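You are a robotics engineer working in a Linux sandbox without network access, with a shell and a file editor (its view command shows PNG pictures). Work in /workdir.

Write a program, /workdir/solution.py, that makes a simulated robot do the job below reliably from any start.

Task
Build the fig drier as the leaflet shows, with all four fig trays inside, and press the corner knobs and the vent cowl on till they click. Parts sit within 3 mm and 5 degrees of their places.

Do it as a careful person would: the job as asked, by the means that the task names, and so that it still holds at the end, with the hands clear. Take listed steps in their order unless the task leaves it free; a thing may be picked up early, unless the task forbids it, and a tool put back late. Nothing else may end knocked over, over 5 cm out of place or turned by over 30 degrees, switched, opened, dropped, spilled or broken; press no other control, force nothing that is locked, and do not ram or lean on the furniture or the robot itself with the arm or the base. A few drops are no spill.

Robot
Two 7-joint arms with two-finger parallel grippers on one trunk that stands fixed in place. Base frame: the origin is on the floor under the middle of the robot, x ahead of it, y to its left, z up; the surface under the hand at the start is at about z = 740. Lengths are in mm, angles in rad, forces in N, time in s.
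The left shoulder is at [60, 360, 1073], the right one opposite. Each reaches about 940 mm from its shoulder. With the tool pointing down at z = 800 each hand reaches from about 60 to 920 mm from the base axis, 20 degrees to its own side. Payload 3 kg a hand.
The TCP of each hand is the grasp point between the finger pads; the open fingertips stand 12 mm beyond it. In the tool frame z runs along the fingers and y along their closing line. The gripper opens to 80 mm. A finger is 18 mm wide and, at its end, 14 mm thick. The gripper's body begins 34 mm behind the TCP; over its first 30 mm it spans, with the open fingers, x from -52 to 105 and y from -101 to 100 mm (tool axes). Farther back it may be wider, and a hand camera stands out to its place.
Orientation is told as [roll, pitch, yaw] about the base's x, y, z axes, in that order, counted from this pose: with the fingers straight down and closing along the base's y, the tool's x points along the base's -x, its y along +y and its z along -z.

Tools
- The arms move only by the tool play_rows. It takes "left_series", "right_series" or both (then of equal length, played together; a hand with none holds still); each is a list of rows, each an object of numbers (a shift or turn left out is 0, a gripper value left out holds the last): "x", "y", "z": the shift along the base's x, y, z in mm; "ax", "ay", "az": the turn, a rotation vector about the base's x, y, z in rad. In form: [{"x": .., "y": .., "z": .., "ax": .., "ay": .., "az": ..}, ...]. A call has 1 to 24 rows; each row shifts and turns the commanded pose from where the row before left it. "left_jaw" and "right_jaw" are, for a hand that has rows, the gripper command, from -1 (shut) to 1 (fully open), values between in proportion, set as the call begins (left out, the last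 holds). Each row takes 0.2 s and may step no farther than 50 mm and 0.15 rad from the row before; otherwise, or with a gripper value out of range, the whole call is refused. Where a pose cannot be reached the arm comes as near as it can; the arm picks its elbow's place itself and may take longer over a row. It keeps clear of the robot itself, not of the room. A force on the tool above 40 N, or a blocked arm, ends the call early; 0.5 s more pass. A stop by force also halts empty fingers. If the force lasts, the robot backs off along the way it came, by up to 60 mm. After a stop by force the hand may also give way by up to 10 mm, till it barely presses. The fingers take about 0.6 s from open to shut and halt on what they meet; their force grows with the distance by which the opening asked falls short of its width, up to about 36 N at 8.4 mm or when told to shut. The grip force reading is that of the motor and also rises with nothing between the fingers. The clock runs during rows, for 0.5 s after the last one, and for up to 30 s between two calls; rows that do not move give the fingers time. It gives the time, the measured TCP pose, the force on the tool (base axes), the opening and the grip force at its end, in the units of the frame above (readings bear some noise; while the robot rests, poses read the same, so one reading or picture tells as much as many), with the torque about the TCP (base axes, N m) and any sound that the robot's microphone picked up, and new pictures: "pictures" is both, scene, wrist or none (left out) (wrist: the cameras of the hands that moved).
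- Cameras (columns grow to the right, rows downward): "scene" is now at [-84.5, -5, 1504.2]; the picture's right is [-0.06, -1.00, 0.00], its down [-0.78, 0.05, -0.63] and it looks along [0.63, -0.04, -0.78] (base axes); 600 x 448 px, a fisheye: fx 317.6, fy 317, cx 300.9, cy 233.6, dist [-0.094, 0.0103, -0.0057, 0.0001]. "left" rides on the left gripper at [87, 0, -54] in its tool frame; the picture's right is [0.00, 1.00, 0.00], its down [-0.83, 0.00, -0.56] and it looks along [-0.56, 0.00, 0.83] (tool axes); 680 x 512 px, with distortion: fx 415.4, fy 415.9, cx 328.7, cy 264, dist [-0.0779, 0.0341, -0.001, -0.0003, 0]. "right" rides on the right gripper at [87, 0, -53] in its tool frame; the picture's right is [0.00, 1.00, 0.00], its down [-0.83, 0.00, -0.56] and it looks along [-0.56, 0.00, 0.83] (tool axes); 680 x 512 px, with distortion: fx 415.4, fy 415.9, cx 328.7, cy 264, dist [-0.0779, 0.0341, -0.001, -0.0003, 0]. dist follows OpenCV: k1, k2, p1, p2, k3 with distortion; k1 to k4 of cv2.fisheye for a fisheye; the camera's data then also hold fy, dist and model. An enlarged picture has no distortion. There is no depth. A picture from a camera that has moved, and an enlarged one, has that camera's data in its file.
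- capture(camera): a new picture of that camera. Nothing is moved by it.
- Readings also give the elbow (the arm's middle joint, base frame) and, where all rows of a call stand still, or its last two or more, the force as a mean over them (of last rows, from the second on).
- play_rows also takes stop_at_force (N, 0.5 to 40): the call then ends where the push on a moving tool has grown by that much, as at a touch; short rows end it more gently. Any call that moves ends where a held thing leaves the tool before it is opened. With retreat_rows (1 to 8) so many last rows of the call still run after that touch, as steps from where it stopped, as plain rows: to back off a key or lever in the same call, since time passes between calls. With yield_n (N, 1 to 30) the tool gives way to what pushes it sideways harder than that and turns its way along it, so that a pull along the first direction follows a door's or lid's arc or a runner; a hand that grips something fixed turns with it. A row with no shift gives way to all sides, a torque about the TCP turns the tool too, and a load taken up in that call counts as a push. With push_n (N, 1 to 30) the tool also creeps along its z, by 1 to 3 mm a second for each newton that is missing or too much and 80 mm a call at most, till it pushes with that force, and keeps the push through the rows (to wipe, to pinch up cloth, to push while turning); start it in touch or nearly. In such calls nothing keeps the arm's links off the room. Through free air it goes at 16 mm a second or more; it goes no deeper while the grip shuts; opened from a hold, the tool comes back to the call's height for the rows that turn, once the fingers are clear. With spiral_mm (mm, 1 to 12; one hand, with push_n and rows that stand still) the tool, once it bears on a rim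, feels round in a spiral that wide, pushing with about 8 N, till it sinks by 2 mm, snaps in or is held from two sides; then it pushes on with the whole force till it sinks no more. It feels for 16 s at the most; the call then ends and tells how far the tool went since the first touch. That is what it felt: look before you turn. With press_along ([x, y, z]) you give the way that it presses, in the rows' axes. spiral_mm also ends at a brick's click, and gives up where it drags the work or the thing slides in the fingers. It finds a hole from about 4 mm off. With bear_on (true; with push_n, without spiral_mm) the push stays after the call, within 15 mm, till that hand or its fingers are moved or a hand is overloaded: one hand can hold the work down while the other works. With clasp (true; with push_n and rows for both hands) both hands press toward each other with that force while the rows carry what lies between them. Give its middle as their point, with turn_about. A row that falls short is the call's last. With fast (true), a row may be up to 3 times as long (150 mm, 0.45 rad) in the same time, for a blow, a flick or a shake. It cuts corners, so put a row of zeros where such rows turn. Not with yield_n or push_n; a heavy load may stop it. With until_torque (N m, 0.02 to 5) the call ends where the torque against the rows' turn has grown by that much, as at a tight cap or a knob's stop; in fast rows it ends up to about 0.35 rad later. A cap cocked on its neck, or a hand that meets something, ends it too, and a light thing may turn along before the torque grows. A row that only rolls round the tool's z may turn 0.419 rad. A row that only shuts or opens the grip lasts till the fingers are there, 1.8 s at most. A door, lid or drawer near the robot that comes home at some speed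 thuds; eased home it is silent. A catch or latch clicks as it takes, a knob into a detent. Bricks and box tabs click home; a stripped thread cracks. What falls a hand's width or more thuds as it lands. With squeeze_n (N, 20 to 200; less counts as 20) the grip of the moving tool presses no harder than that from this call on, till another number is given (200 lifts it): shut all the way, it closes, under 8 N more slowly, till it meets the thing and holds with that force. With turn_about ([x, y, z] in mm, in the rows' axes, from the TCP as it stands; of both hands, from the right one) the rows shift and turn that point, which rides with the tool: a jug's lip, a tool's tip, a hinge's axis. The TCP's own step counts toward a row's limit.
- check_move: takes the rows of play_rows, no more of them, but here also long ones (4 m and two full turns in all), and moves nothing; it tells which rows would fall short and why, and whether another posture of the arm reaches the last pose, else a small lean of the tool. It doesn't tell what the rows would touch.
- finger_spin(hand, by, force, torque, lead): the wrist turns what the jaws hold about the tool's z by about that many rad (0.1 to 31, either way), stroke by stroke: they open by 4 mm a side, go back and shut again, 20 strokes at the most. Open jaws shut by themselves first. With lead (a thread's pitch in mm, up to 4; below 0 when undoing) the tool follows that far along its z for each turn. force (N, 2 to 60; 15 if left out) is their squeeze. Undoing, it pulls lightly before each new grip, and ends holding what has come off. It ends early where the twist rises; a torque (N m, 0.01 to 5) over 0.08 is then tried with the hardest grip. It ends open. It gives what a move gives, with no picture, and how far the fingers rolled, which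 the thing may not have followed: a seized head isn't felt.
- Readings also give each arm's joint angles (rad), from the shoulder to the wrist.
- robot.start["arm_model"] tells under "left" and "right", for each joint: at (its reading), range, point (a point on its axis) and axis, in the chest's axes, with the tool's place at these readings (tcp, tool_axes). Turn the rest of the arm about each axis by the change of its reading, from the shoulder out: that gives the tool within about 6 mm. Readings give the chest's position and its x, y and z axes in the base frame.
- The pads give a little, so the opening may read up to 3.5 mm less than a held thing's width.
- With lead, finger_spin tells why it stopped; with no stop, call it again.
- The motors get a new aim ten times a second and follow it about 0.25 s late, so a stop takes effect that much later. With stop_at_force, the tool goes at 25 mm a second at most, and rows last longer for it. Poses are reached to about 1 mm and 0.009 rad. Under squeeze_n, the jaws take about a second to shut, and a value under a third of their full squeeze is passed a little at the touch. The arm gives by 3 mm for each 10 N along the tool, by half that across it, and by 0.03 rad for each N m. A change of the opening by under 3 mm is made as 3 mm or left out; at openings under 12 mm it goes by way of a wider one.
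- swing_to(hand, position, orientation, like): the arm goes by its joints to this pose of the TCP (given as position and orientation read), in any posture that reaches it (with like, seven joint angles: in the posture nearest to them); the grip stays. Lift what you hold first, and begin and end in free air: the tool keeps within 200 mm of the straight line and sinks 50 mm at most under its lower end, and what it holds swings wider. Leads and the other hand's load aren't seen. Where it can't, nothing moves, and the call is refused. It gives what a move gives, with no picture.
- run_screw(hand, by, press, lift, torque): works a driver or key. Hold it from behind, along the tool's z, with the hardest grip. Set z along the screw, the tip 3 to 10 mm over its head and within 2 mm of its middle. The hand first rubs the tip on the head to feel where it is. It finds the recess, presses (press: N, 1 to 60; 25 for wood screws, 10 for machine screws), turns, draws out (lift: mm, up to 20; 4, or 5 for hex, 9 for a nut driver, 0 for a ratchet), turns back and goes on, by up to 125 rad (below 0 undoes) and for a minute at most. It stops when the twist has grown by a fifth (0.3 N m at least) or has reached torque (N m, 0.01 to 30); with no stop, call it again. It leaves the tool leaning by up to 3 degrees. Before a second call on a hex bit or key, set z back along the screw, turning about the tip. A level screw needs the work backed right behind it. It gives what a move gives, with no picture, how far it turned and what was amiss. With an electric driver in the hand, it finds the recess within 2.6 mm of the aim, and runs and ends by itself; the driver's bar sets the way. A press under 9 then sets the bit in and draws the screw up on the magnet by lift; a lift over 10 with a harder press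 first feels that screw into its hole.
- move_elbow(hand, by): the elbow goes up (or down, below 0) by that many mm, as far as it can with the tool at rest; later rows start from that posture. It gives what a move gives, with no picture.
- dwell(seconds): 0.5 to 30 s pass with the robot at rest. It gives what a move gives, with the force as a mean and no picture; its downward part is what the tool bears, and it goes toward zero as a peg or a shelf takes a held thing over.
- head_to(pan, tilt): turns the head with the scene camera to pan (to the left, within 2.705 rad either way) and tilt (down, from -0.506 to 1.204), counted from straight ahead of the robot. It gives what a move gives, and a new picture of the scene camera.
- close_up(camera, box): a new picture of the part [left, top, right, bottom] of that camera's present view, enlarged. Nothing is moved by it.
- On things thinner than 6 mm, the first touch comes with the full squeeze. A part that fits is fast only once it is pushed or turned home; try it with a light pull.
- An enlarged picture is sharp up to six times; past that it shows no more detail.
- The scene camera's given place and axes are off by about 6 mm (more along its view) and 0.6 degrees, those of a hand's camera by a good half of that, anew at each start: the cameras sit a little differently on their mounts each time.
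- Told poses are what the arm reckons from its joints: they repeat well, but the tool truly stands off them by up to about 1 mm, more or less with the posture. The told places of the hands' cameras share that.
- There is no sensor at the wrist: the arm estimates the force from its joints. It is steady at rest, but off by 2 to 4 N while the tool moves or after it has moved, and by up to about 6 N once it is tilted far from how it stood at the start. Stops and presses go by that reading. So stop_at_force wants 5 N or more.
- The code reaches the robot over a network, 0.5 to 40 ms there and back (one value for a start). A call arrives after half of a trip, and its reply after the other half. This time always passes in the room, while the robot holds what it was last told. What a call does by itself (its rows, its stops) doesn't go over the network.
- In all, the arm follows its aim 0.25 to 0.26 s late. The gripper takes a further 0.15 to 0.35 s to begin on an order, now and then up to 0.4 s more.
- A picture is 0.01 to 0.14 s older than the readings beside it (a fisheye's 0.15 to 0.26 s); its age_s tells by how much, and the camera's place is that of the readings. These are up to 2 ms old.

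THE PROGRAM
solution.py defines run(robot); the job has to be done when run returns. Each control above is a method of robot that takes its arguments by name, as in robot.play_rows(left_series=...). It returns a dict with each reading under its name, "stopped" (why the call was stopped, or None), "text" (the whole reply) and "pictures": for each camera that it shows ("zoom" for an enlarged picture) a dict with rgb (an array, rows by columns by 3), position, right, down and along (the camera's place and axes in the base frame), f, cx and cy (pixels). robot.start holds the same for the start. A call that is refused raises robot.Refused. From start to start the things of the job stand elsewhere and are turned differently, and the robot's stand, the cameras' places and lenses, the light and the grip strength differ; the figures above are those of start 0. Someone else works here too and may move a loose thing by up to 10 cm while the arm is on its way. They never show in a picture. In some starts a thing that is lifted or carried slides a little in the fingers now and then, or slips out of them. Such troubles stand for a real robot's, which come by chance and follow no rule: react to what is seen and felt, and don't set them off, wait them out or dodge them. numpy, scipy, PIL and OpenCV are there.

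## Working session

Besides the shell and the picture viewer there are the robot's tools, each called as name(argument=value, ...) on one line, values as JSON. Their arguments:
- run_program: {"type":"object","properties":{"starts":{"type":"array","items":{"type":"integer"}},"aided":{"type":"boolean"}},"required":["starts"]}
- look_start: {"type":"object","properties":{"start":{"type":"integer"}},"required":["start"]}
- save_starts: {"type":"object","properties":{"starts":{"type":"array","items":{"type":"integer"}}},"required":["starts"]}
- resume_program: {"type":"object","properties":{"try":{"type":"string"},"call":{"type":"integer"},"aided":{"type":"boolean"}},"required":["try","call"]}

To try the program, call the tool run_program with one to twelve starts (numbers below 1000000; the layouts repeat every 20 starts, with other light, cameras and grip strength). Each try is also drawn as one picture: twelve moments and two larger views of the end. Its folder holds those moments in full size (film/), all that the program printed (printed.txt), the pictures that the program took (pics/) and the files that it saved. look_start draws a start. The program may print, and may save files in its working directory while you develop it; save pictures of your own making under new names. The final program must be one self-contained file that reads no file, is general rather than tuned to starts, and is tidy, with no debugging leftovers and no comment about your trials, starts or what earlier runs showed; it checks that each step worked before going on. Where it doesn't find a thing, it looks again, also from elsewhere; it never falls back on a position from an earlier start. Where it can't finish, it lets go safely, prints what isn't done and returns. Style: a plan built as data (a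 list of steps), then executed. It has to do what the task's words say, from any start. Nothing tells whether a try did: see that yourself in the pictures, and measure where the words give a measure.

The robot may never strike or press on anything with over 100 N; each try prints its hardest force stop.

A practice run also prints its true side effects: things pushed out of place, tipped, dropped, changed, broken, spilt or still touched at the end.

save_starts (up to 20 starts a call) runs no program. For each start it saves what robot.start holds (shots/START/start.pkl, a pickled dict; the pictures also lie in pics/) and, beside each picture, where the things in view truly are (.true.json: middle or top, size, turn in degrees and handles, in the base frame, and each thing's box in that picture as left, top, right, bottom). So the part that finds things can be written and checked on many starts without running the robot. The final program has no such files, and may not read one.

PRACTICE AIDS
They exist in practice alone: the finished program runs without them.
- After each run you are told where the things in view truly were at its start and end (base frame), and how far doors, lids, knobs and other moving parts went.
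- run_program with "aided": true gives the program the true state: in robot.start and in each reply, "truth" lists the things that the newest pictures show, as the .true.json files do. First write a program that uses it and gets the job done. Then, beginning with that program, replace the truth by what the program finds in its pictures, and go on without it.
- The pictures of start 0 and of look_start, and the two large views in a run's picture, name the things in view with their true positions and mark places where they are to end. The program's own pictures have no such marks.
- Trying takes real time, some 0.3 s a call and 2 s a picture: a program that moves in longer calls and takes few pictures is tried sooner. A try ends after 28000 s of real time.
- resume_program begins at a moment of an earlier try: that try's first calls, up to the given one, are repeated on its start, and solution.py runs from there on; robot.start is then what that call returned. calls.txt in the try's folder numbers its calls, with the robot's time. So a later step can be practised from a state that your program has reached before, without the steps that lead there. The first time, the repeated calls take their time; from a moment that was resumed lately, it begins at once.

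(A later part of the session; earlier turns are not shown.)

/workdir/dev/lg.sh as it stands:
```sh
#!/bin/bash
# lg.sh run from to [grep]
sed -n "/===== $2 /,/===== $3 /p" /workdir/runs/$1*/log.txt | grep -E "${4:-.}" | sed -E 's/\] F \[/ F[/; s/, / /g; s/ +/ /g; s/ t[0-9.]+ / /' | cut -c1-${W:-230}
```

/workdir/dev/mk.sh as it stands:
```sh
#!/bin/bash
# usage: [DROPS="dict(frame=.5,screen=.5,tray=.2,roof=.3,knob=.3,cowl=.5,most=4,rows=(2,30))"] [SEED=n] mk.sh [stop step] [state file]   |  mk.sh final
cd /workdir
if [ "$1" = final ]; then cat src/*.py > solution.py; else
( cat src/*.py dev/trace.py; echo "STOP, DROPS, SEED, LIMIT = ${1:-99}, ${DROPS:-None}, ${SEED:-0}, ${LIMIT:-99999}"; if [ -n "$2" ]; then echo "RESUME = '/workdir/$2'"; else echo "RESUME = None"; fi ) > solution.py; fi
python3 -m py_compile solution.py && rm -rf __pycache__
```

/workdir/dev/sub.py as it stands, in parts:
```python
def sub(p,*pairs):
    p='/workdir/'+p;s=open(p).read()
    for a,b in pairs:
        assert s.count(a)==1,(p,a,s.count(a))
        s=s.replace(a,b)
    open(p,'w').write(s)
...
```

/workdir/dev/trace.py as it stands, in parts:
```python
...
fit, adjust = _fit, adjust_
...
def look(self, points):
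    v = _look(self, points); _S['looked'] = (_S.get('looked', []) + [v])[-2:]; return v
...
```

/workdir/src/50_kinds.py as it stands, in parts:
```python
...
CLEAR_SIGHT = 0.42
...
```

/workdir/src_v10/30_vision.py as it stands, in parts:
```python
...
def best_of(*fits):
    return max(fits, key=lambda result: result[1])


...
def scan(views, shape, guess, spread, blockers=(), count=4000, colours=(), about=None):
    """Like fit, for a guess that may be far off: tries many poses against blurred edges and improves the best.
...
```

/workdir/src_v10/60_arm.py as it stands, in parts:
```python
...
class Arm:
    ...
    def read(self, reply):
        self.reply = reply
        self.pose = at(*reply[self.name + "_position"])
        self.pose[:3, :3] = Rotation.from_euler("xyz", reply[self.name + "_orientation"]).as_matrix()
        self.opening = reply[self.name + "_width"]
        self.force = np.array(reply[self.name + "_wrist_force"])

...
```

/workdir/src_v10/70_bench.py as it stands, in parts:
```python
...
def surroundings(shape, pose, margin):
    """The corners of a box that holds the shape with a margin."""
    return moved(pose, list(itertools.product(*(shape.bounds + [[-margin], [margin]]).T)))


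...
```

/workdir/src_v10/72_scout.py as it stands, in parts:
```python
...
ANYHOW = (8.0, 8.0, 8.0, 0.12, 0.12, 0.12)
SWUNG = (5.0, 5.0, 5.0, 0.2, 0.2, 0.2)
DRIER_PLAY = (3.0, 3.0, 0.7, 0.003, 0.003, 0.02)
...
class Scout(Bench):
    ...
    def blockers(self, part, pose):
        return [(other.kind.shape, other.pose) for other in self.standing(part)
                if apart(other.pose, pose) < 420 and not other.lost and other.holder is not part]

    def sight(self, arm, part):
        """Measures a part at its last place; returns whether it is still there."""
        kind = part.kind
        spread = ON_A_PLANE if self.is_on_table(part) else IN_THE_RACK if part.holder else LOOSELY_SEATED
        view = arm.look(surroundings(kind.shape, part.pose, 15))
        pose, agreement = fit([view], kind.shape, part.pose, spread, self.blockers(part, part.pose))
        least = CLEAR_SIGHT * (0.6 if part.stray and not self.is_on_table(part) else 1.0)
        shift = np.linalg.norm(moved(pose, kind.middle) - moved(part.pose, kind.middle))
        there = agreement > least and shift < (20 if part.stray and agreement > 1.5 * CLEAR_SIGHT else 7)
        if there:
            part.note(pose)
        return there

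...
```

```bash
cd /workdir && grep "=====" runs/055_start90/log.txt | cut -c1-100; W=220 dev/lg.sh 055_start90 20 21 | head -90
```

```text
0 ===== 0 find the parts 0s 121MB
6 ===== 1 calibrate the right hand's camera 19s 361MB
20 ===== 2 calibrate the left hand's camera 50s 361MB
37 ===== 3 take stock of the parts 89s 361MB
54 ===== 4 clear a place to build at 141s 392MB
57 ===== 5 peg the nearer side frame into the base 150s 392MB
82 ===== 6 draw the base within reach 204s 392MB
122 ===== 7 peg the other side frame into the base 297s 392MB
147 ===== 8 bring out the parts that the drier would hide 346s 392MB
147 ===== 9 slide the back screen down 346s 392MB
177 ===== 10 slide fig tray 1 in 411s 392MB
219 ===== 11 slide fig tray 2 in 465s 392MB
255 ===== 12 slide fig tray 3 in 516s 392MB
287 ===== 13 slide fig tray 4 in 563s 392MB
320 ===== 14 slide the front screen down 618s 392MB
352 ===== 15 set the roof on the pegs 691s 392MB
377 ===== 16 press corner knob 1 on till it clicks 727s 392MB
409 ===== 17 press corner knob 2 on till it clicks 777s 392MB
442 ===== 18 press corner knob 3 on till it clicks 825s 392MB
475 ===== 19 press corner knob 4 on till it clicks 876s 392MB
508 ===== 20 press the vent cowl on till it clicks 925s 392MB
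508 ===== 20 press the vent cowl on till it clicks 925s 392MB
509 set_jaws<pick r 2 [0. 0. 0.] -> [566.1 -0.6 966.8] [0.001 0.002 0.733 F[-1.8 -0.2 -0.9] w 80.0 
510 cross<travel r 13 [ 202.6 -389.8 5.1] -> [768.7 -390.3 972.5] [0.0 0.0 -0.152 F[-1.3 -0.5 0.3] w 80.0 
511 fit candidates<visit COWL q=0.71 [827.5 -400.1 739.8 -0.0 0.0 172.8] d [-3.0 1.6 -0.2 -0.0 0.0 0.0] true [828.0 -399.0] z740.0 yaw-22.0 tilt0
511 fit candidates<visit COWL q=0.11 [875.1 -369.6 739.9 -0.0 0.0 -176.5] d [1.8 0.5 -0.0 -0.0 -0.0 -0.0] true [828.0 -399.0] z740.0 yaw-22.0 tilt0
511 fit candidates<visit COWL q=0.09 [705.3 -389.0 739.9 0.0 -0.0 155.5] d [-1.8 -0.0 0.0 0.0 -0.0 -0.0] true [828.0 -399.0] z740.0 yaw-22.0 tilt0
512 set_jaws<pick r 2 [0. 0. 0.] -> [768.7 -390.3 972.3] [0.0 0.0 -0.152 F[-1.0 -0.9 0.5] w 62.0 
513 cross<travel r 6 [58.8 -9.8 -0.4] -> [827.7 -399.8 972.3] [0.0 0.0 -0.152 F[-3.1 -0.8 -1.1] w 62.0 
514 cross<travel r 5 [ -0.2 -0.3 -169.5] -> [828.5 -401.3 802.8] [0.0 0.002 -0.16 F[-0.6 0.3 -0.1] w 62.0 
514 grip right vent cowl 20 tilt 0.00
515 fit sight<close_on COWL q=0.83 [828.0 -400.3 739.0 -0.0 -0.0 -8.9] d [0.5 -0.0 -0.8 0.0 -0.0 0.0] true [828.0 -399.0] z740.0 yaw-22.0 tilt0
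516 settle<close_on r 1 [-0.5 1. -9.8] -> [826.9 -400.1 791.6] [0.002 -0.003 -0.154 F[-1.7 0.6 -1.4] w 62.0 
517 settle<close_on r 1 [1. 0. 1.] -> [827.9 -399.8 792.9] [0.002 -0.003 -0.154 F[-1.3 1.0 -2.3] w 62.0 
518 feel<close_on r 7 [ 0. -0. -26.] -> [828.4 -399.8 767.1] [0.002 -0.003 -0.154 F[-1.7 0.4 -2.2] w 62.0 
519 set_jaws<grasp r 2 [0. 0. 0.] -> [828.3 -399.6 766.7] [0.002 -0.003 -0.154 F[-1.8 0.2 -2.1] w 40.5 
520 pick<fetch r 3 [ 0. 0. 30.] -> [828.3 -399.7 797.3] [0.002 -0.003 -0.154 F[-1.0 0.5 -1.5] w 40.5 
521 cross<travel r 19 [-174.6 462.4 177.9] -> [779.8 -272.3 816.6] [-0.004 -0.005 0.092 F[-3.6 0.8 0.6] w 0.0 STOP stopped in row 5 (right hand): the held thing left the tool; the commanded pose is now the measured one 
522 set_jaws<let_go r 2 [0. 0. 0.] -> [780.1 -272.6 816.0] [-0.002 -0.004 0.092 F[-2.5 -0.9 -2.2] w 62.5 
522 !!! press the vent cowl on till it clicks: the vent cowl slipped out of the fingers
523 set_jaws<views_around r 2 [0. 0. 0.] -> [780.1 -272.6 816.0] [-0.002 -0.004 0.092 F[-2.7 -1.1 -1.9] w 80.0 
524 cross<travel r 19 [ 37.4 -120.7 247.3] -> [817.8 -393.6 1063.4] [-0.003 -0.203 1.908 F[-1.3 -0.3 -1.2] w 80.0 
526 cross<travel r 10 [-113.1 18.3 -0.1] -> [704.7 -375.7 1062.8] [-0.003 -0.199 0.94 F[-1.9 0.2 -1.0] w 80.0 
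528 cross<travel r 9 [-52.3 104.6 0.5] -> [652.7 -270.7 1064.2] [0.002 -0.199 0.002 F[-1.2 -1.5 0.4] w 80.0 
530 cross<travel r 10 [ 54. 102.8 -0.9] -> [706.7 -168.1 1063.5] [0.002 -0.199 -0.947 F[-1.5 -3.0 -2.2] w 80.0 
531 views recover 4 from call 522 [779.9 -272.3 789.9]
532 cross<travel r 24 [ 117.4 -275.2 -42.3] -> [825.4 -442.9 1022.2] [0.021 -0.181 1.784 F[-0.9 -0.9 -0.7] w 80.0 
533 cross<travel r 1 [ -3.6 -10.7 -1.8] -> [821.6 -454.3 1020.7] [0.003 -0.2 1.897 F[-1.1 -0.4 -0.1] w 80.0 
535 cross<travel r 10 [-94.3 15.6 -1.3] -> [727.2 -438.8 1019.4] [-0.005 -0.199 0.955 F[-0.5 -1.2 -2.2] w 80.0 
537 cross<travel r 10 [-52.2 104.3 -0. ] -> [674.4 -334.2 1019.4] [-0.002 -0.203 -0.004 F[-0.5 -0.7 -1.8] w 80.0 
539 cross<travel r 10 [ 54.9 102.9 -0. ] -> [729.4 -232.0 1018.8] [0.0 -0.199 -0.951 F[-2.2 0.0 -0.2] w 80.0 
540 views inspect 4 from call 531 [802.5 -335.7 746.1]
540 !!! inspect vent cowl True q [55.0 54.8 54.3 54.2] mid [815.7 -329.1 756.6] tilt 151 true [815.0 -328.0] z729.0 yaw17.0 tilt153 42s
541 cross<withdraw l 12 [-164. 307.3 -163.4] -> [329.8 619.1 1049.7] [-0.005 -0.005 0.002 F[1.0 0.0 0.2] w 80.0 
542 cross<withdraw r 16 [-399.4 -388. 31.2] -> [330.0 -620.5 1051.3] [0.005 -0.002 0.004 F[-2.0 -1.4 -1.0] w 80.0 
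544 set_jaws<pick r 2 [0. 0. 0.] -> [329.9 -619.9 1050.8] [0.003 0.0 0.002 F[-1.4 -1.0 -1.4] w 62.0 
545 cross<withdraw l 12 [ 164.3 -305.4 160.7] -> [494.8 313.1 1210.5] [0.007 -0.44 -0.998 F[0.4 1.3 -2.6] w 80.0 
546 cross<travel r 18 [486.4 304. -75.6] -> [816.6 -315.2 975.0] [-0.017 -0.234 -1.569 F[-1.7 -1.5 0.2] w 62.0 
547 cross<travel r 5 [ -0.3 -0.7 -184.5] -> [815.9 -315.6 790.7] [-0.019 -0.227 -1.559 F[-2.3 -3.0 -1.3] w 62.0 
547 grip right vent cowl 36 tilt 0.23
548 fit sight<close_on COWL q=0.61 [816.9 -343.1 767.8 -111.8 -111.5 -25.9] d [-6.7 0.9 0.9 0.1 -2.0 -0.0] true [816.0 -333.0] z730.0 yaw17.0 tilt153
549 close_on<close_on r 4 [ 0.7 10.1 43.8] -> [816.5 -306.2 835.0] [-0.019 -0.227 -1.559 F[-1.3 -1.6 1.6] w 62.0 
549 !!! press the vent cowl on till it clicks: the vent cowl is not where it was
550 set_jaws<views_around r 2 [0. 0. 0.] -> [816.6 -306.2 835.1] [-0.019 -0.227 -1.559 F[-1.3 -1.3 1.4] w 80.0 
551 cross<travel r 24 [ -72.4 -119.9 217.3] -> [745.0 -425.7 1052.1] [0.014 -0.185 0.83 F[-1.1 -0.8 -0.8] w 80.0 
552 cross<travel r 1 [-3.6 -6. 10.9] -> [741.8 -431.5 1063.1] [-0.002 -0.206 0.944 F[-2.1 -0.5 -2.6] w 80.0 
554 cross<travel r 10 [-53.6 103.6 0.2] -> [687.4 -328.1 1063.1] [0.002 -0.199 0.002 F[-1.0 -1.0 -0.4] w 80.0 
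556 cross<travel r 10 [ 55.1 103.4 0.2] -> [741.8 -225.9 1063.7] [-0.002 -0.194 -0.954 F[-0.6 -1.9 -2.3] w 80.0 
557 views recover 3 from call 549 [815.7 -329.1 789.9]
558 cross<travel r 17 [ 36.4 -214.5 -45.8] -> [778.7 -439.6 1016.1] [0.0 -0.208 0.957 F[-2.6 -1.7 -0.7] w 80.0 
560 cross<travel r 10 [-52.8 103.4 1.8] -> [725.8 -336.4 1018.1] [0.0 -0.196 -0.003 F[-1.7 -1.6 -1.7] w 80.0 
562 cross<travel r 10 [ 54.4 103.4 -0.2] -> [780.0 -231.9 1019.0] [0.0 -0.199 -0.95 F[-1.1 -1.5 0.1] w 80.0 
563 views inspect 3 from call 557 [853.4 -337.4 744.5]
563 !!! inspect vent cowl True q [55.3 55.1 55.0 54.9] mid [816.4 -338.0 757.4] tilt 152 true [816.0 -337.0] z730.0 yaw17.0 tilt153 32s
564 cross<withdraw l 12 [-164.8 306.9 -160.5] -> [328.4 620.9 1049.4] [-0.002 -0.007 0.002 F[0.8 0.0 -0.1] w 80.0 
565 cross<withdraw r 17 [-450. -388.1 31. ] -> [329.8 -621.6 1049.3] [0.005 -0.002 0.004 F[-2.0 -0.5 -1.1] w 80.0 
567 set_jaws<pick r 2 [0. 0. 0.] -> [330.3 -621.5 1049.5] [0.003 0.002 0.0 F[-3.0 -0.5 -0.7] w 62.0 
568 cross<withdraw l 12 [ 165.7 -307.2 161. ] -> [495.3 314.8 1210.3] [0.002 -0.449 -1.005 F[-0.6 -0.2 -2.8] w 80.0 
569 cross<travel r 18 [487.1 297.6 -73.5] -> [818.6 -324.0 975.7] [-0.033 -0.259 -1.555 F[-1.2 -1.2 0.0] w 62.0 
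570 cross<travel r 5 [ -1.2 0.1 -184.8] -> [818.2 -324.0 791.4] [-0.032 -0.258 -1.552 F[-1.3 -1.4 0.8] w 62.0 
570 grip right vent cowl 36 tilt 0.26
571 fit sight<close_on COWL q=0.57 [817.4 -353.5 768.0 -111.9 -111.8 -25.1] d [-8.9 0.6 0.9 -0.4 -1.0 0.0] true [817.0 -344.0] z730.0 yaw17.0 tilt153
572 close_on<close_on r 4 [ 1.2 11.5 43.5] -> [818.5 -312.5 833.8] [-0.033 -0.259 -1.55 F[-1.5 -0.6 -0.7] w 62.0 
572 !!! press the vent cowl on till it clicks: the vent cowl is not where it was
573 set_jaws<views_around r 2 [0. 0. 0.] -> [818.5 -312.4 834.2] [-0.031 -0.258 -1.552 F[-1.7 -0.7 -0.4] w 80.0 
574 cross<travel r 24 [ -70.2 -116.9 208.2] -> [748.8 -428.1 1042.1] [0.019 -0.164 0.723 F[-2.6 -1.5 -1.0] w 80.0 
575 cross<travel r 2 [ -7. -11.7 20.8] -> [741.2 -439.9 1063.1] [-0.002 -0.201 0.949 F[-1.0 -1.6 -1.7] w 80.0 
577 cross<travel r 10 [-52.3 103.1 0.2] -> [689.6 -336.1 1063.0] [0.0 -0.201 -0.004 F[-1.0 -2.3 -0.5] w 80.0 
579 cross<travel r 10 [ 53.6 102.5 0.3] -> [743.2 -233.9 1063.2] [0.002 -0.201 -0.946 F[-0.8 -0.9 -0.6] w 80.0 
580 views recover 3 from call 572 [816.4 -338.0 789.9]
581 cross<travel r 17 [ 36.2 -223.5 -45.4] -> [779.7 -457.6 1018.7] [0.002 -0.205 0.953 F[-1.8 0.6 -2.1] w 80.0 
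583 cross<travel r 10 [-52.7 104.4 -0.9] -> [727.3 -353.9 1017.9] [-0.007 -0.195 -0.004 F[-2.0 -2.9 -0.5] w 80.0 
585 cross<travel r 9 [ 54.1 103.9 -0.1] -> [781.2 -248.7 1017.6] [0.003 -0.199 -0.951 F[-1.6 -1.0 -1.0] w 80.0 
586 views inspect 3 from call 580 [854.5 -354.4 744.4]
586 !!! inspect vent cowl True q [52.9 52.1 51.5 51.1] mid [816.9 -349.5 757.9] tilt 152 true [817.0 -349.0] z730.0 yaw17.0 tilt153 30s
587 cross<withdraw l 12 [-165.3 305.2 -160.3] -> [331.0 618.5 1049.6] [0.002 0.0 0.002 F[-1.3 0.1 -1.5] w 80.0 
588 cross<withdraw r 17 [-451.2 -371.3 32.4] -> [329.7 -620.1 1048.9] [0.002 -0.004 0.003 F[-1.1 -1.1 -0.3] w 80.0 
591 set_jaws<pick r 2 [0. 0. 0.] -> [330.0 -619.9 1049.1] [0.002 0.0 0.003 F[-0.5 -1.2 0.1] w 62.0 
592 cross<withdraw l 12 [ 163.1 -304.8 160.8] -> [493.3 315.2 1210.2] [0.002 -0.45 -1.002 F[-1.3 0.4 -2.1] w 80.0 
593 cross<travel r 18 [487.7 296. -72.7] -> [817.9 -325.9 977.6] [0.041 0.56 1.6 F[-3.0 -1.9 1.2] w 62.0 
594 cross<travel r 5 [ -0.2 2. -191.3] -> [818.0 -323.7 787.4] [0.031 0.562 1.599 F[-2.0 -1.8 -0.7] w 62.0 
594 grip right vent cowl 6 tilt 0.56
595 fit sight<close_on COWL q=0.38 [819.0 -361.5 780.0 -113.6 113.4 28.5] d [0.4 -1.2 -7.7 -0.0 1.3 -0.0] true [817.0 -356.0] z730.0 yaw17.0 tilt153
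596 close_on<close_on r 3 [ 0.7 24. 38.1] -> [818.3 -298.7 822.9] [0.035 0.56 1.602 F[-0.8 -1.8 1.3] w 62.0 
596 !!! press the vent cowl on till it clicks: the vent cowl is not where it was
597 set_jaws<views_around r 2 [0. 0. 0.] -> [818.4 -298.7 823.0] [0.035 0.56 1.602 F[-0.6 -1.8 1.2] w 80.0 
598 cross<travel r 14 [ -76.6 -153.8 240.3] -> [741.8 -452.3 1063.7] [0.003 -0.199 0.955 F[-0.9 2.1 -3.3] w 80.0 
600 cross<travel r 10 [-52.3 104. -0.4] -> [689.7 -348.4 1062.9] [-0.004 -0.199 -0.004 F[-1.3 -0.4 -1.2] w 80.0 
602 cross<travel r 10 [ 54.1 103.3 0.4] -> [744.1 -244.8 1063.5] [0.004 -0.201 -0.953 F[-1.0 -2.5 1.1] w 80.0 
603 views recover 3 from call 596 [816.9 -349.5 789.9]
604 cross<travel r 17 [ 37.6 -203.3 -43.2] -> [780.5 -448.2 1020.1] [0.002 -0.199 0.953 F[-2.1 -1.9 -1.5] w 80.0 
```

```bash
cd /workdir && sed -n '/^def adjust/,$p' src/30_vision.py; W=200 dev/lg.sh 055_start90 20 21 "sight\|!!! insp\|grip" | tail -24
```

```text
def adjust(sights, place, spread, reaches=COARSE, start=None):
    """Finds the unknowns for which the shapes' edges lie on those in the pictures.

    sights: (view, shape, blockers) each; place(unknowns) gives a pose for each sight; spread is how
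    far from zero each unknown is expected. Returns the unknowns and a trace for each sight.
    """
    spread = np.asarray(spread, float)
    unknowns = np.zeros(len(spread)) if start is None else np.array(start, float)
    for reach in reaches:
        traces = [Trace(view, shape, pose, blockers, reach)
                  for (view, shape, blockers), pose in zip(sights, place(unknowns))]
        offset, strength, scale, window = (np.concatenate([getattr(trace, name) for trace in traces])
                                           for name in ("offset", "strength", "scale", "reach"))
        slopes = np.column_stack([
            np.concatenate([trace.shift(pose) for trace, pose in zip(traces, place(unknowns + step))]) / 1e-3
            for step in 1e-3 * np.diag(spread)])
        trust = strength ** 2 / (1.0 + (0.25 * scale) ** 2)
        change = np.zeros(len(spread))
        for tolerance in (1.0, 1.0, 0.6, 0.6, 0.4, 0.4, 0.4):
            weight = trust / (1 + ((offset - slopes @ change) / (tolerance * window)) ** 2) ** 2
            change = np.linalg.solve(slopes.T @ (slopes * weight[:, None]) + np.eye(len(spread)),
                                     slopes.T @ (weight * offset) - unknowns / spread)
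        unknowns = unknowns + change * spread
    return unknowns, traces


def best_of(*fits):
    return max(fits, key=lambda result: result[1])


def tint_of(views, colours, pose, blockers=()):
    """By how much more than usual the views show a shape's colours, each a tone and points, for this pose."""
    total = 0.0
    for tone, points in colours:
        shown = [view.tint(tone, points, pose)[view.depth(blockers, moved(pose, points), 0.0) >= 1] for view in views]
        total += np.concatenate([[0.0], *shown]).mean() - 0.85
    return total


def fit(views, shape, guess, spread, blockers=(), reaches=COARSE, starts=(None,)):
    """The pose of a shape near a guess, and its agreement; spread is along and about its own axes."""
    sights = [(view, shape, blockers) for view in views]
    found = [adjust(sights, lambda step: [guess @ motion(step)] * len(views), spread, reaches, start)
             for start in starts]
    return best_of(*((guess @ motion(step), agreement_of(traces)) for step, traces in found))


def scan(views, shape, guess, spread, blockers=(), count=4000, colours=(), about=None):
    """Like fit, for a guess that may be far off: tries many poses against blurred edges and improves the best.

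    They are turned about the shape's middle, or about another pose's origin. Colours count beside the edges.
    """
    random = np.random.default_rng(0)
    middle = shape.bounds.mean(0) if about is None else (inverse(guess) @ about)[:3, 3]
    pivot, samples = guess @ at(*middle), []
    for trace in (Trace(view, shape, guess, blockers, 1.0) for view in views):
        some = random.permutation(len(trace.points))[:300 if len(views) < 3 else 120]
        ways = np.round(np.arctan2(*trace.across[some].T[::-1]) * 8 / math.pi).astype(int) % 8
        samples += [(trace.view, trace.points[some] - middle, ways, trace.scale.mean())] if len(some) else []

    def merits(steps, blur):
        total, turned, shifted = np.zeros(len(steps)), Rotation.from_rotvec(-steps[:, 3:]).as_matrix(), steps[:, None, :3]
        for view, points, ways, scale in samples:
            pixels = np.clip(view.pixels(points @ turned + shifted, pivot) + 1, 0, view.size - 1).astype(int) // 2
            total += view.edges(blur * scale)[ways, pixels[..., 1], pixels[..., 0]].sum(1)
            for tone, spots in colours:
                total += view.tint(tone, (spots - middle) @ turned + shifted, pivot).mean(1) * 0.3 * len(points)
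        return total

    steps = spread * random.normal(size=(count, 6))
    for blur, most in ((3.0, 400), (2.0, 100), (1.0, 20)):
        scores = np.concatenate([merits(some, blur) for some in np.array_split(steps, 1 + len(steps) // 2000)])
        steps, scores = steps[np.argsort(-scores)[:most]], -np.sort(-scores)[:most]
        stride = np.minimum(spread, 0.7 * blur * np.repeat((1.0, 1 / np.abs(shape.bounds - middle).max()), 3))
        for _ in range(12):
            trials = steps + stride * random.normal(size=steps.shape)
            gains = np.maximum(merits(trials, blur) - scores, 0)
            steps, scores = np.where(gains[:, None] > 0, trials, steps), scores + gains
    found = pivot @ motion(steps[scores.argmax()]) @ at(*-middle)
    return fit(views, shape, found, np.minimum(spread, (3, 3, 3, 0.1, 0.1, 0.1)), blockers, COARSE[2:])
```

```bash
cd /workdir && sed -n '/===== 20/,$p' runs/055_start90/log.txt | grep -E "sight<|!!! insp|grip " | cut -c1-220 | tail -24; sed -n '/===== 20/,$p' runs/055_start90/log.txt | grep -oE " t[0-9.]+ " | awk 'NR%20==1' | tr '\n' ' '; ls runs/055_start90/*COWL* | head -20
```

```text
563 !!! inspect vent cowl True q [55.3 55.1 55.0 54.9] mid [816.4 -338.0 757.4] tilt 152 true [816.0, -337.0] z730.0 yaw17.0 tilt153 32s
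570   grip right vent cowl 36  tilt 0.26
571   fit sight<close_on COWL q=0.57 [817.4 -353.5 768.0 -111.9 -111.8 -25.1] d [-8.9 0.6 0.9 -0.4 -1.0 0.0] true [817.0, -344.0] z730.0 yaw17.0 tilt153
586 !!! inspect vent cowl True q [52.9 52.1 51.5 51.1] mid [816.9 -349.5 757.9] tilt 152 true [817.0, -349.0] z730.0 yaw17.0 tilt153 30s
594   grip right vent cowl 6  tilt 0.56
595   fit sight<close_on COWL q=0.38 [819.0 -361.5 780.0 -113.6 113.4 28.5] d [0.4 -1.2 -7.7 -0.0 1.3 -0.0] true [817.0, -356.0] z730.0 yaw17.0 tilt153
609 !!! inspect vent cowl True q [49.4 48.4 48.1 47.7] mid [817.5 -360.8 757.4] tilt 150 true [817.0, -360.0] z730.0 yaw17.0 tilt153 32s
616   grip right vent cowl 36  tilt 0.23
617   fit sight<close_on COWL q=0.58 [818.9 -376.7 768.0 -111.7 -111.5 -25.5] d [-8.7 0.7 0.4 -1.4 -2.2 -0.0] true [818.0, -368.0] z730.0 yaw17.0 tilt153
631 !!! inspect vent cowl True q [63.4 62.3 61.5 61.3] mid [818.7 -372.5 755.8] tilt 153 true [818.0, -372.0] z730.0 yaw17.0 tilt153 32s
638   grip right vent cowl 37  tilt 0.12
639   fit sight<close_on COWL q=0.50 [819.7 -388.0 768.3 -112.2 -112.1 -24.6] d [-8.1 0.6 -0.7 -0.1 -1.0 -0.0] true [819.0, -380.0] z730.0 yaw17.0 tilt153
653 !!! inspect vent cowl True q [56.4 56.4 55.8 55.7] mid [819.5 -383.7 756.2] tilt 153 true [819.0, -383.0] z730.0 yaw17.0 tilt153 31s
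661   grip right vent cowl 37  tilt 0.12
662   fit sight<close_on COWL q=0.55 [820.1 -398.5 768.0 -111.9 -111.8 -25.2] d [-7.7 0.3 0.2 0.2 -0.6 0.0] true [819.0, -390.0] z730.0 yaw17.0 tilt153
677 !!! inspect vent cowl True q [59.3 58.9 58.5 58.5] mid [820.1 -395.3 756.1] tilt 154 true [820.0, -395.0] z730.0 yaw17.0 tilt153 33s
684   grip right vent cowl 36  tilt 0.29
685   fit sight<close_on COWL q=0.56 [821.3 -411.1 768.7 -112.1 -112.1 -24.5] d [-8.6 1.0 -0.8 0.5 0.1 0.0] true [820.0, -402.0] z730.0 yaw17.0 tilt153
700 !!! inspect vent cowl True q [58.4 58.2 58.2 58.1] mid [820.9 -406.9 756.0] tilt 154 true [820.0, -406.0] z730.0 yaw17.0 tilt153 29s
707   grip right vent cowl 36  tilt 0.28
708   fit sight<close_on COWL q=0.56 [822.1 -421.2 769.0 -112.0 -112.0 -24.4] d [-7.0 0.8 -0.5 0.2 -0.1 0.0] true [821.0, -413.0] z730.0 yaw17.0 tilt153
722 !!! inspect vent cowl True q [53.9 53.1 51.1 50.3] mid [821.7 -416.6 755.8] tilt 150 true [821.0, -417.0] z730.0 yaw17.0 tilt153 31s
730   grip right vent cowl 37  tilt 0.10
731   fit sight<close_on COWL q=0.51 [822.9 -432.1 767.9 -95.8 -125.3 -29.7] d [-7.3 -2.0 -0.8 -0.9 -1.2 0.0] true [821.0, -424.0] z730.0 yaw17.0 tilt153
 t709.2   t754.1   t857.2   t933.0   t1035.0   t1112.0   t1185.0   t1276.8  runs/055_start90/o0054_COWL0.jpg
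runs/055_start90/o0511_COWL0.jpg
runs/055_start90/o0515_COWL0.jpg
runs/055_start90/o0548_COWL0.jpg
runs/055_start90/o0571_COWL0.jpg
runs/055_start90/o0595_COWL0.jpg
runs/055_start90/o0617_COWL0.jpg
runs/055_start90/o0639_COWL0.jpg
runs/055_start90/o0662_COWL0.jpg
runs/055_start90/o0685_COWL0.jpg
runs/055_start90/o0708_COWL0.jpg
runs/055_start90/o0731_COWL0.jpg
```

```bash
cd /workdir && python3 - <<'E'
exec(open('dev/sub.py').read())
sub('src/72_scout.py',
("""        view = arm.look(surroundings(kind.shape, part.pose, 15))
        pose, agreement = fit([view], kind.shape, part.pose, spread, self.blockers(part, part.pose))
""","""        views, blockers = [arm.look(surroundings(kind.shape, part.pose, 15))], self.blockers(part, part.pose)
        pose, agreement = fit(views, kind.shape, part.pose, spread, blockers)
        if kind.round and part.stray and agreement < 1.2 * CLEAR_SIGHT:
            pose, agreement = best_of((pose, agreement), scan(views, kind.shape, part.pose, ROLLED_ON, blockers))
"""),
("""        there = agreement > least and shift < (20 if part.stray and agreement > 1.5 * CLEAR_SIGHT else 7)
""","""        sure = agreement > CLEAR_SIGHT * (1.1 if kind.round else 1.5)
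        there = agreement > least and shift < (20 if part.stray and sure else 7)
"""),
("SWUNG = (5.0","ROLLED_ON = (8.0, 8.0, 8.0, 0.04, 0.04, 0.04)\nSWUNG = (5.0"))
E
ls runs/055_start90/*.pkl | grep -E "lost|found" | head -4; dev/mk.sh 99 runs/055_start90/found0543.pkl; grep -n "^54[0-6] " runs/055_start90/calls.txt | cut -c1-80
```

```text
runs/055_start90/found0542.pkl
runs/055_start90/found0565.pkl
runs/055_start90/found0588.pkl
runs/055_start90/found0611.pkl
540:540 756.8 s close_up
541:541 783.7 s play_rows
542:542 787.6 s play_rows
543:543 788.6 s check_move
544:544 790.0 s play_rows
545:545 792.9 s play_rows
546:546 797.2 s play_rows
```

```bash
cd /workdir && dev/mk.sh 99 runs/055_start90/found0542.pkl
```

```text
(no output)
```

resume_program(try="055_start90", call=542, aided=true)

```text
start 90: the program ran to its end; ended at 1044 s after 138 calls; force stops 9, the hardest at 60 N; side effects: drier cowl is still touched; drier front is still touched; picture: runs/056_start90/film.png
truly, at the start (base frame, mm): drier base middle [791.0, 110.0, 749.0], turned -4.0 degrees; side frame middle [835.0, -86.0, 835.0], turned 90.0 degrees; side frame middle [835.0, -234.0, 835.0], turned -90.0 degrees; fly screen middle [835.0, -130.0, 815.0], turned 0.0 degrees; fly screen middle [835.0, -180.0, 815.0], turned 0.0 degrees; fig tray middle [628.0, 323.0, 749.0], turned -26.0 degrees; fig tray middle [611.0, 510.0, 749.0], turned 104.0 degrees; fig tray middle [844.0, 341.0, 749.0], turned -87.0 degrees; fig tray middle [824.0, 537.0, 749.0], turned -57.0 degrees; drier roof middle [634.0, -170.0, 752.0], turned -87.0 degrees; corner knob middle [637.0, -347.0, 750.0], turned -68.0 degrees; corner knob middle [671.0, -401.0, 750.0],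 turned -142.0 degrees; vent cowl middle [828.0, -399.0, 758.0], turned -22.0 degrees
truly, at the end (base frame, mm): drier base middle [644.0, 59.0, 749.0], turned -2.0 degrees; side frame middle [566.0, 61.0, 831.0], turned 178.0 degrees; side frame middle [655.0, -36.0, 772.0], turned -92.0 degrees; fly screen middle [664.0, -2.0, 813.0], turned -5.0 degrees; fly screen middle [834.0, -173.0, 815.0], turned 0.0 degrees; fig tray middle [656.0, 108.0, 767.0], turned -3.0 degrees; fig tray middle [657.0, 107.0, 803.0], turned -3.0 degrees; fig tray middle [656.0, 105.0, 785.0], turned 177.0 degrees; fig tray middle [656.0, 105.0, 821.0], turned 177.0 degrees; drier roof middle [634.0, -170.0, 752.0], turned -87.0 degrees; corner knob middle [828.0, -332.0, 750.0], turned 22.0 degrees; corner knob middle [781.0, -335.0, 750.0], turned -162.0 degrees; vent cowl middle [778.0, -271.0, 807.0], turned -19.0 degrees
press the vent cowl on till it clicks: the vent cowl is not where it was
press the vent cowl on till it clicks: the right arm was stopped in row 8 (right hand): the force on the tool passed its limit at 60 N (the readings are from after the stop); the commanded pose is now the measured one
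press the vent cowl on till it clicks: the right arm was stopped in row 4 (right hand): the force on the tool passed its limit at 56 N (the readings are from after the stop); the commanded pose is now the measured one
press the vent cowl on till it clicks: the right arm was stopped in row 8 (right hand): the force on the tool passed its limit at 47 N (the readings are from after the stop); the commanded pose is now the measured one
press the vent cowl on till it clicks: the right arm was stopped in row 4 (right hand): the force on the tool passed its limit at 47 N (the readings are from after the stop); the commanded pose is now the measured one
press the vent cowl on till it clicks: the right arm was stopped in row 8 (right hand): the force on the tool passed its limit at 57 N (the readings are from after the stop); the commanded pose is now the measured one
press the vent cowl on till it clicks: the right arm was stopped in row 4 (right hand): the force on the tool passed its limit at 55 N (the readings are from after the stop); the commanded pose is now the measured one
press the vent cowl on till it clicks: the right arm was stopped in row 8 (right hand): the force on the tool passed its limit at 58 N (the readings are from after the stop); the commanded pose is now the measured one
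press the vent cowl on till it clicks: the right arm was stopped in row 4 (right hand): the force on the tool passed its limit at 46 N (the readings are from after the stop); the commanded pose is now the measured one
press the vent cowl on till it clicks: the right arm was stopped in row 8 (right hand): the force on the tool passed its limit at 44 N (the readings are from after the stop); the commanded pose is now the measured one
FAILED at 20 press the vent cowl on till it clicks
```

```bash
cd /workdir && dev/mk.sh 99
```

```text
(no output)
```

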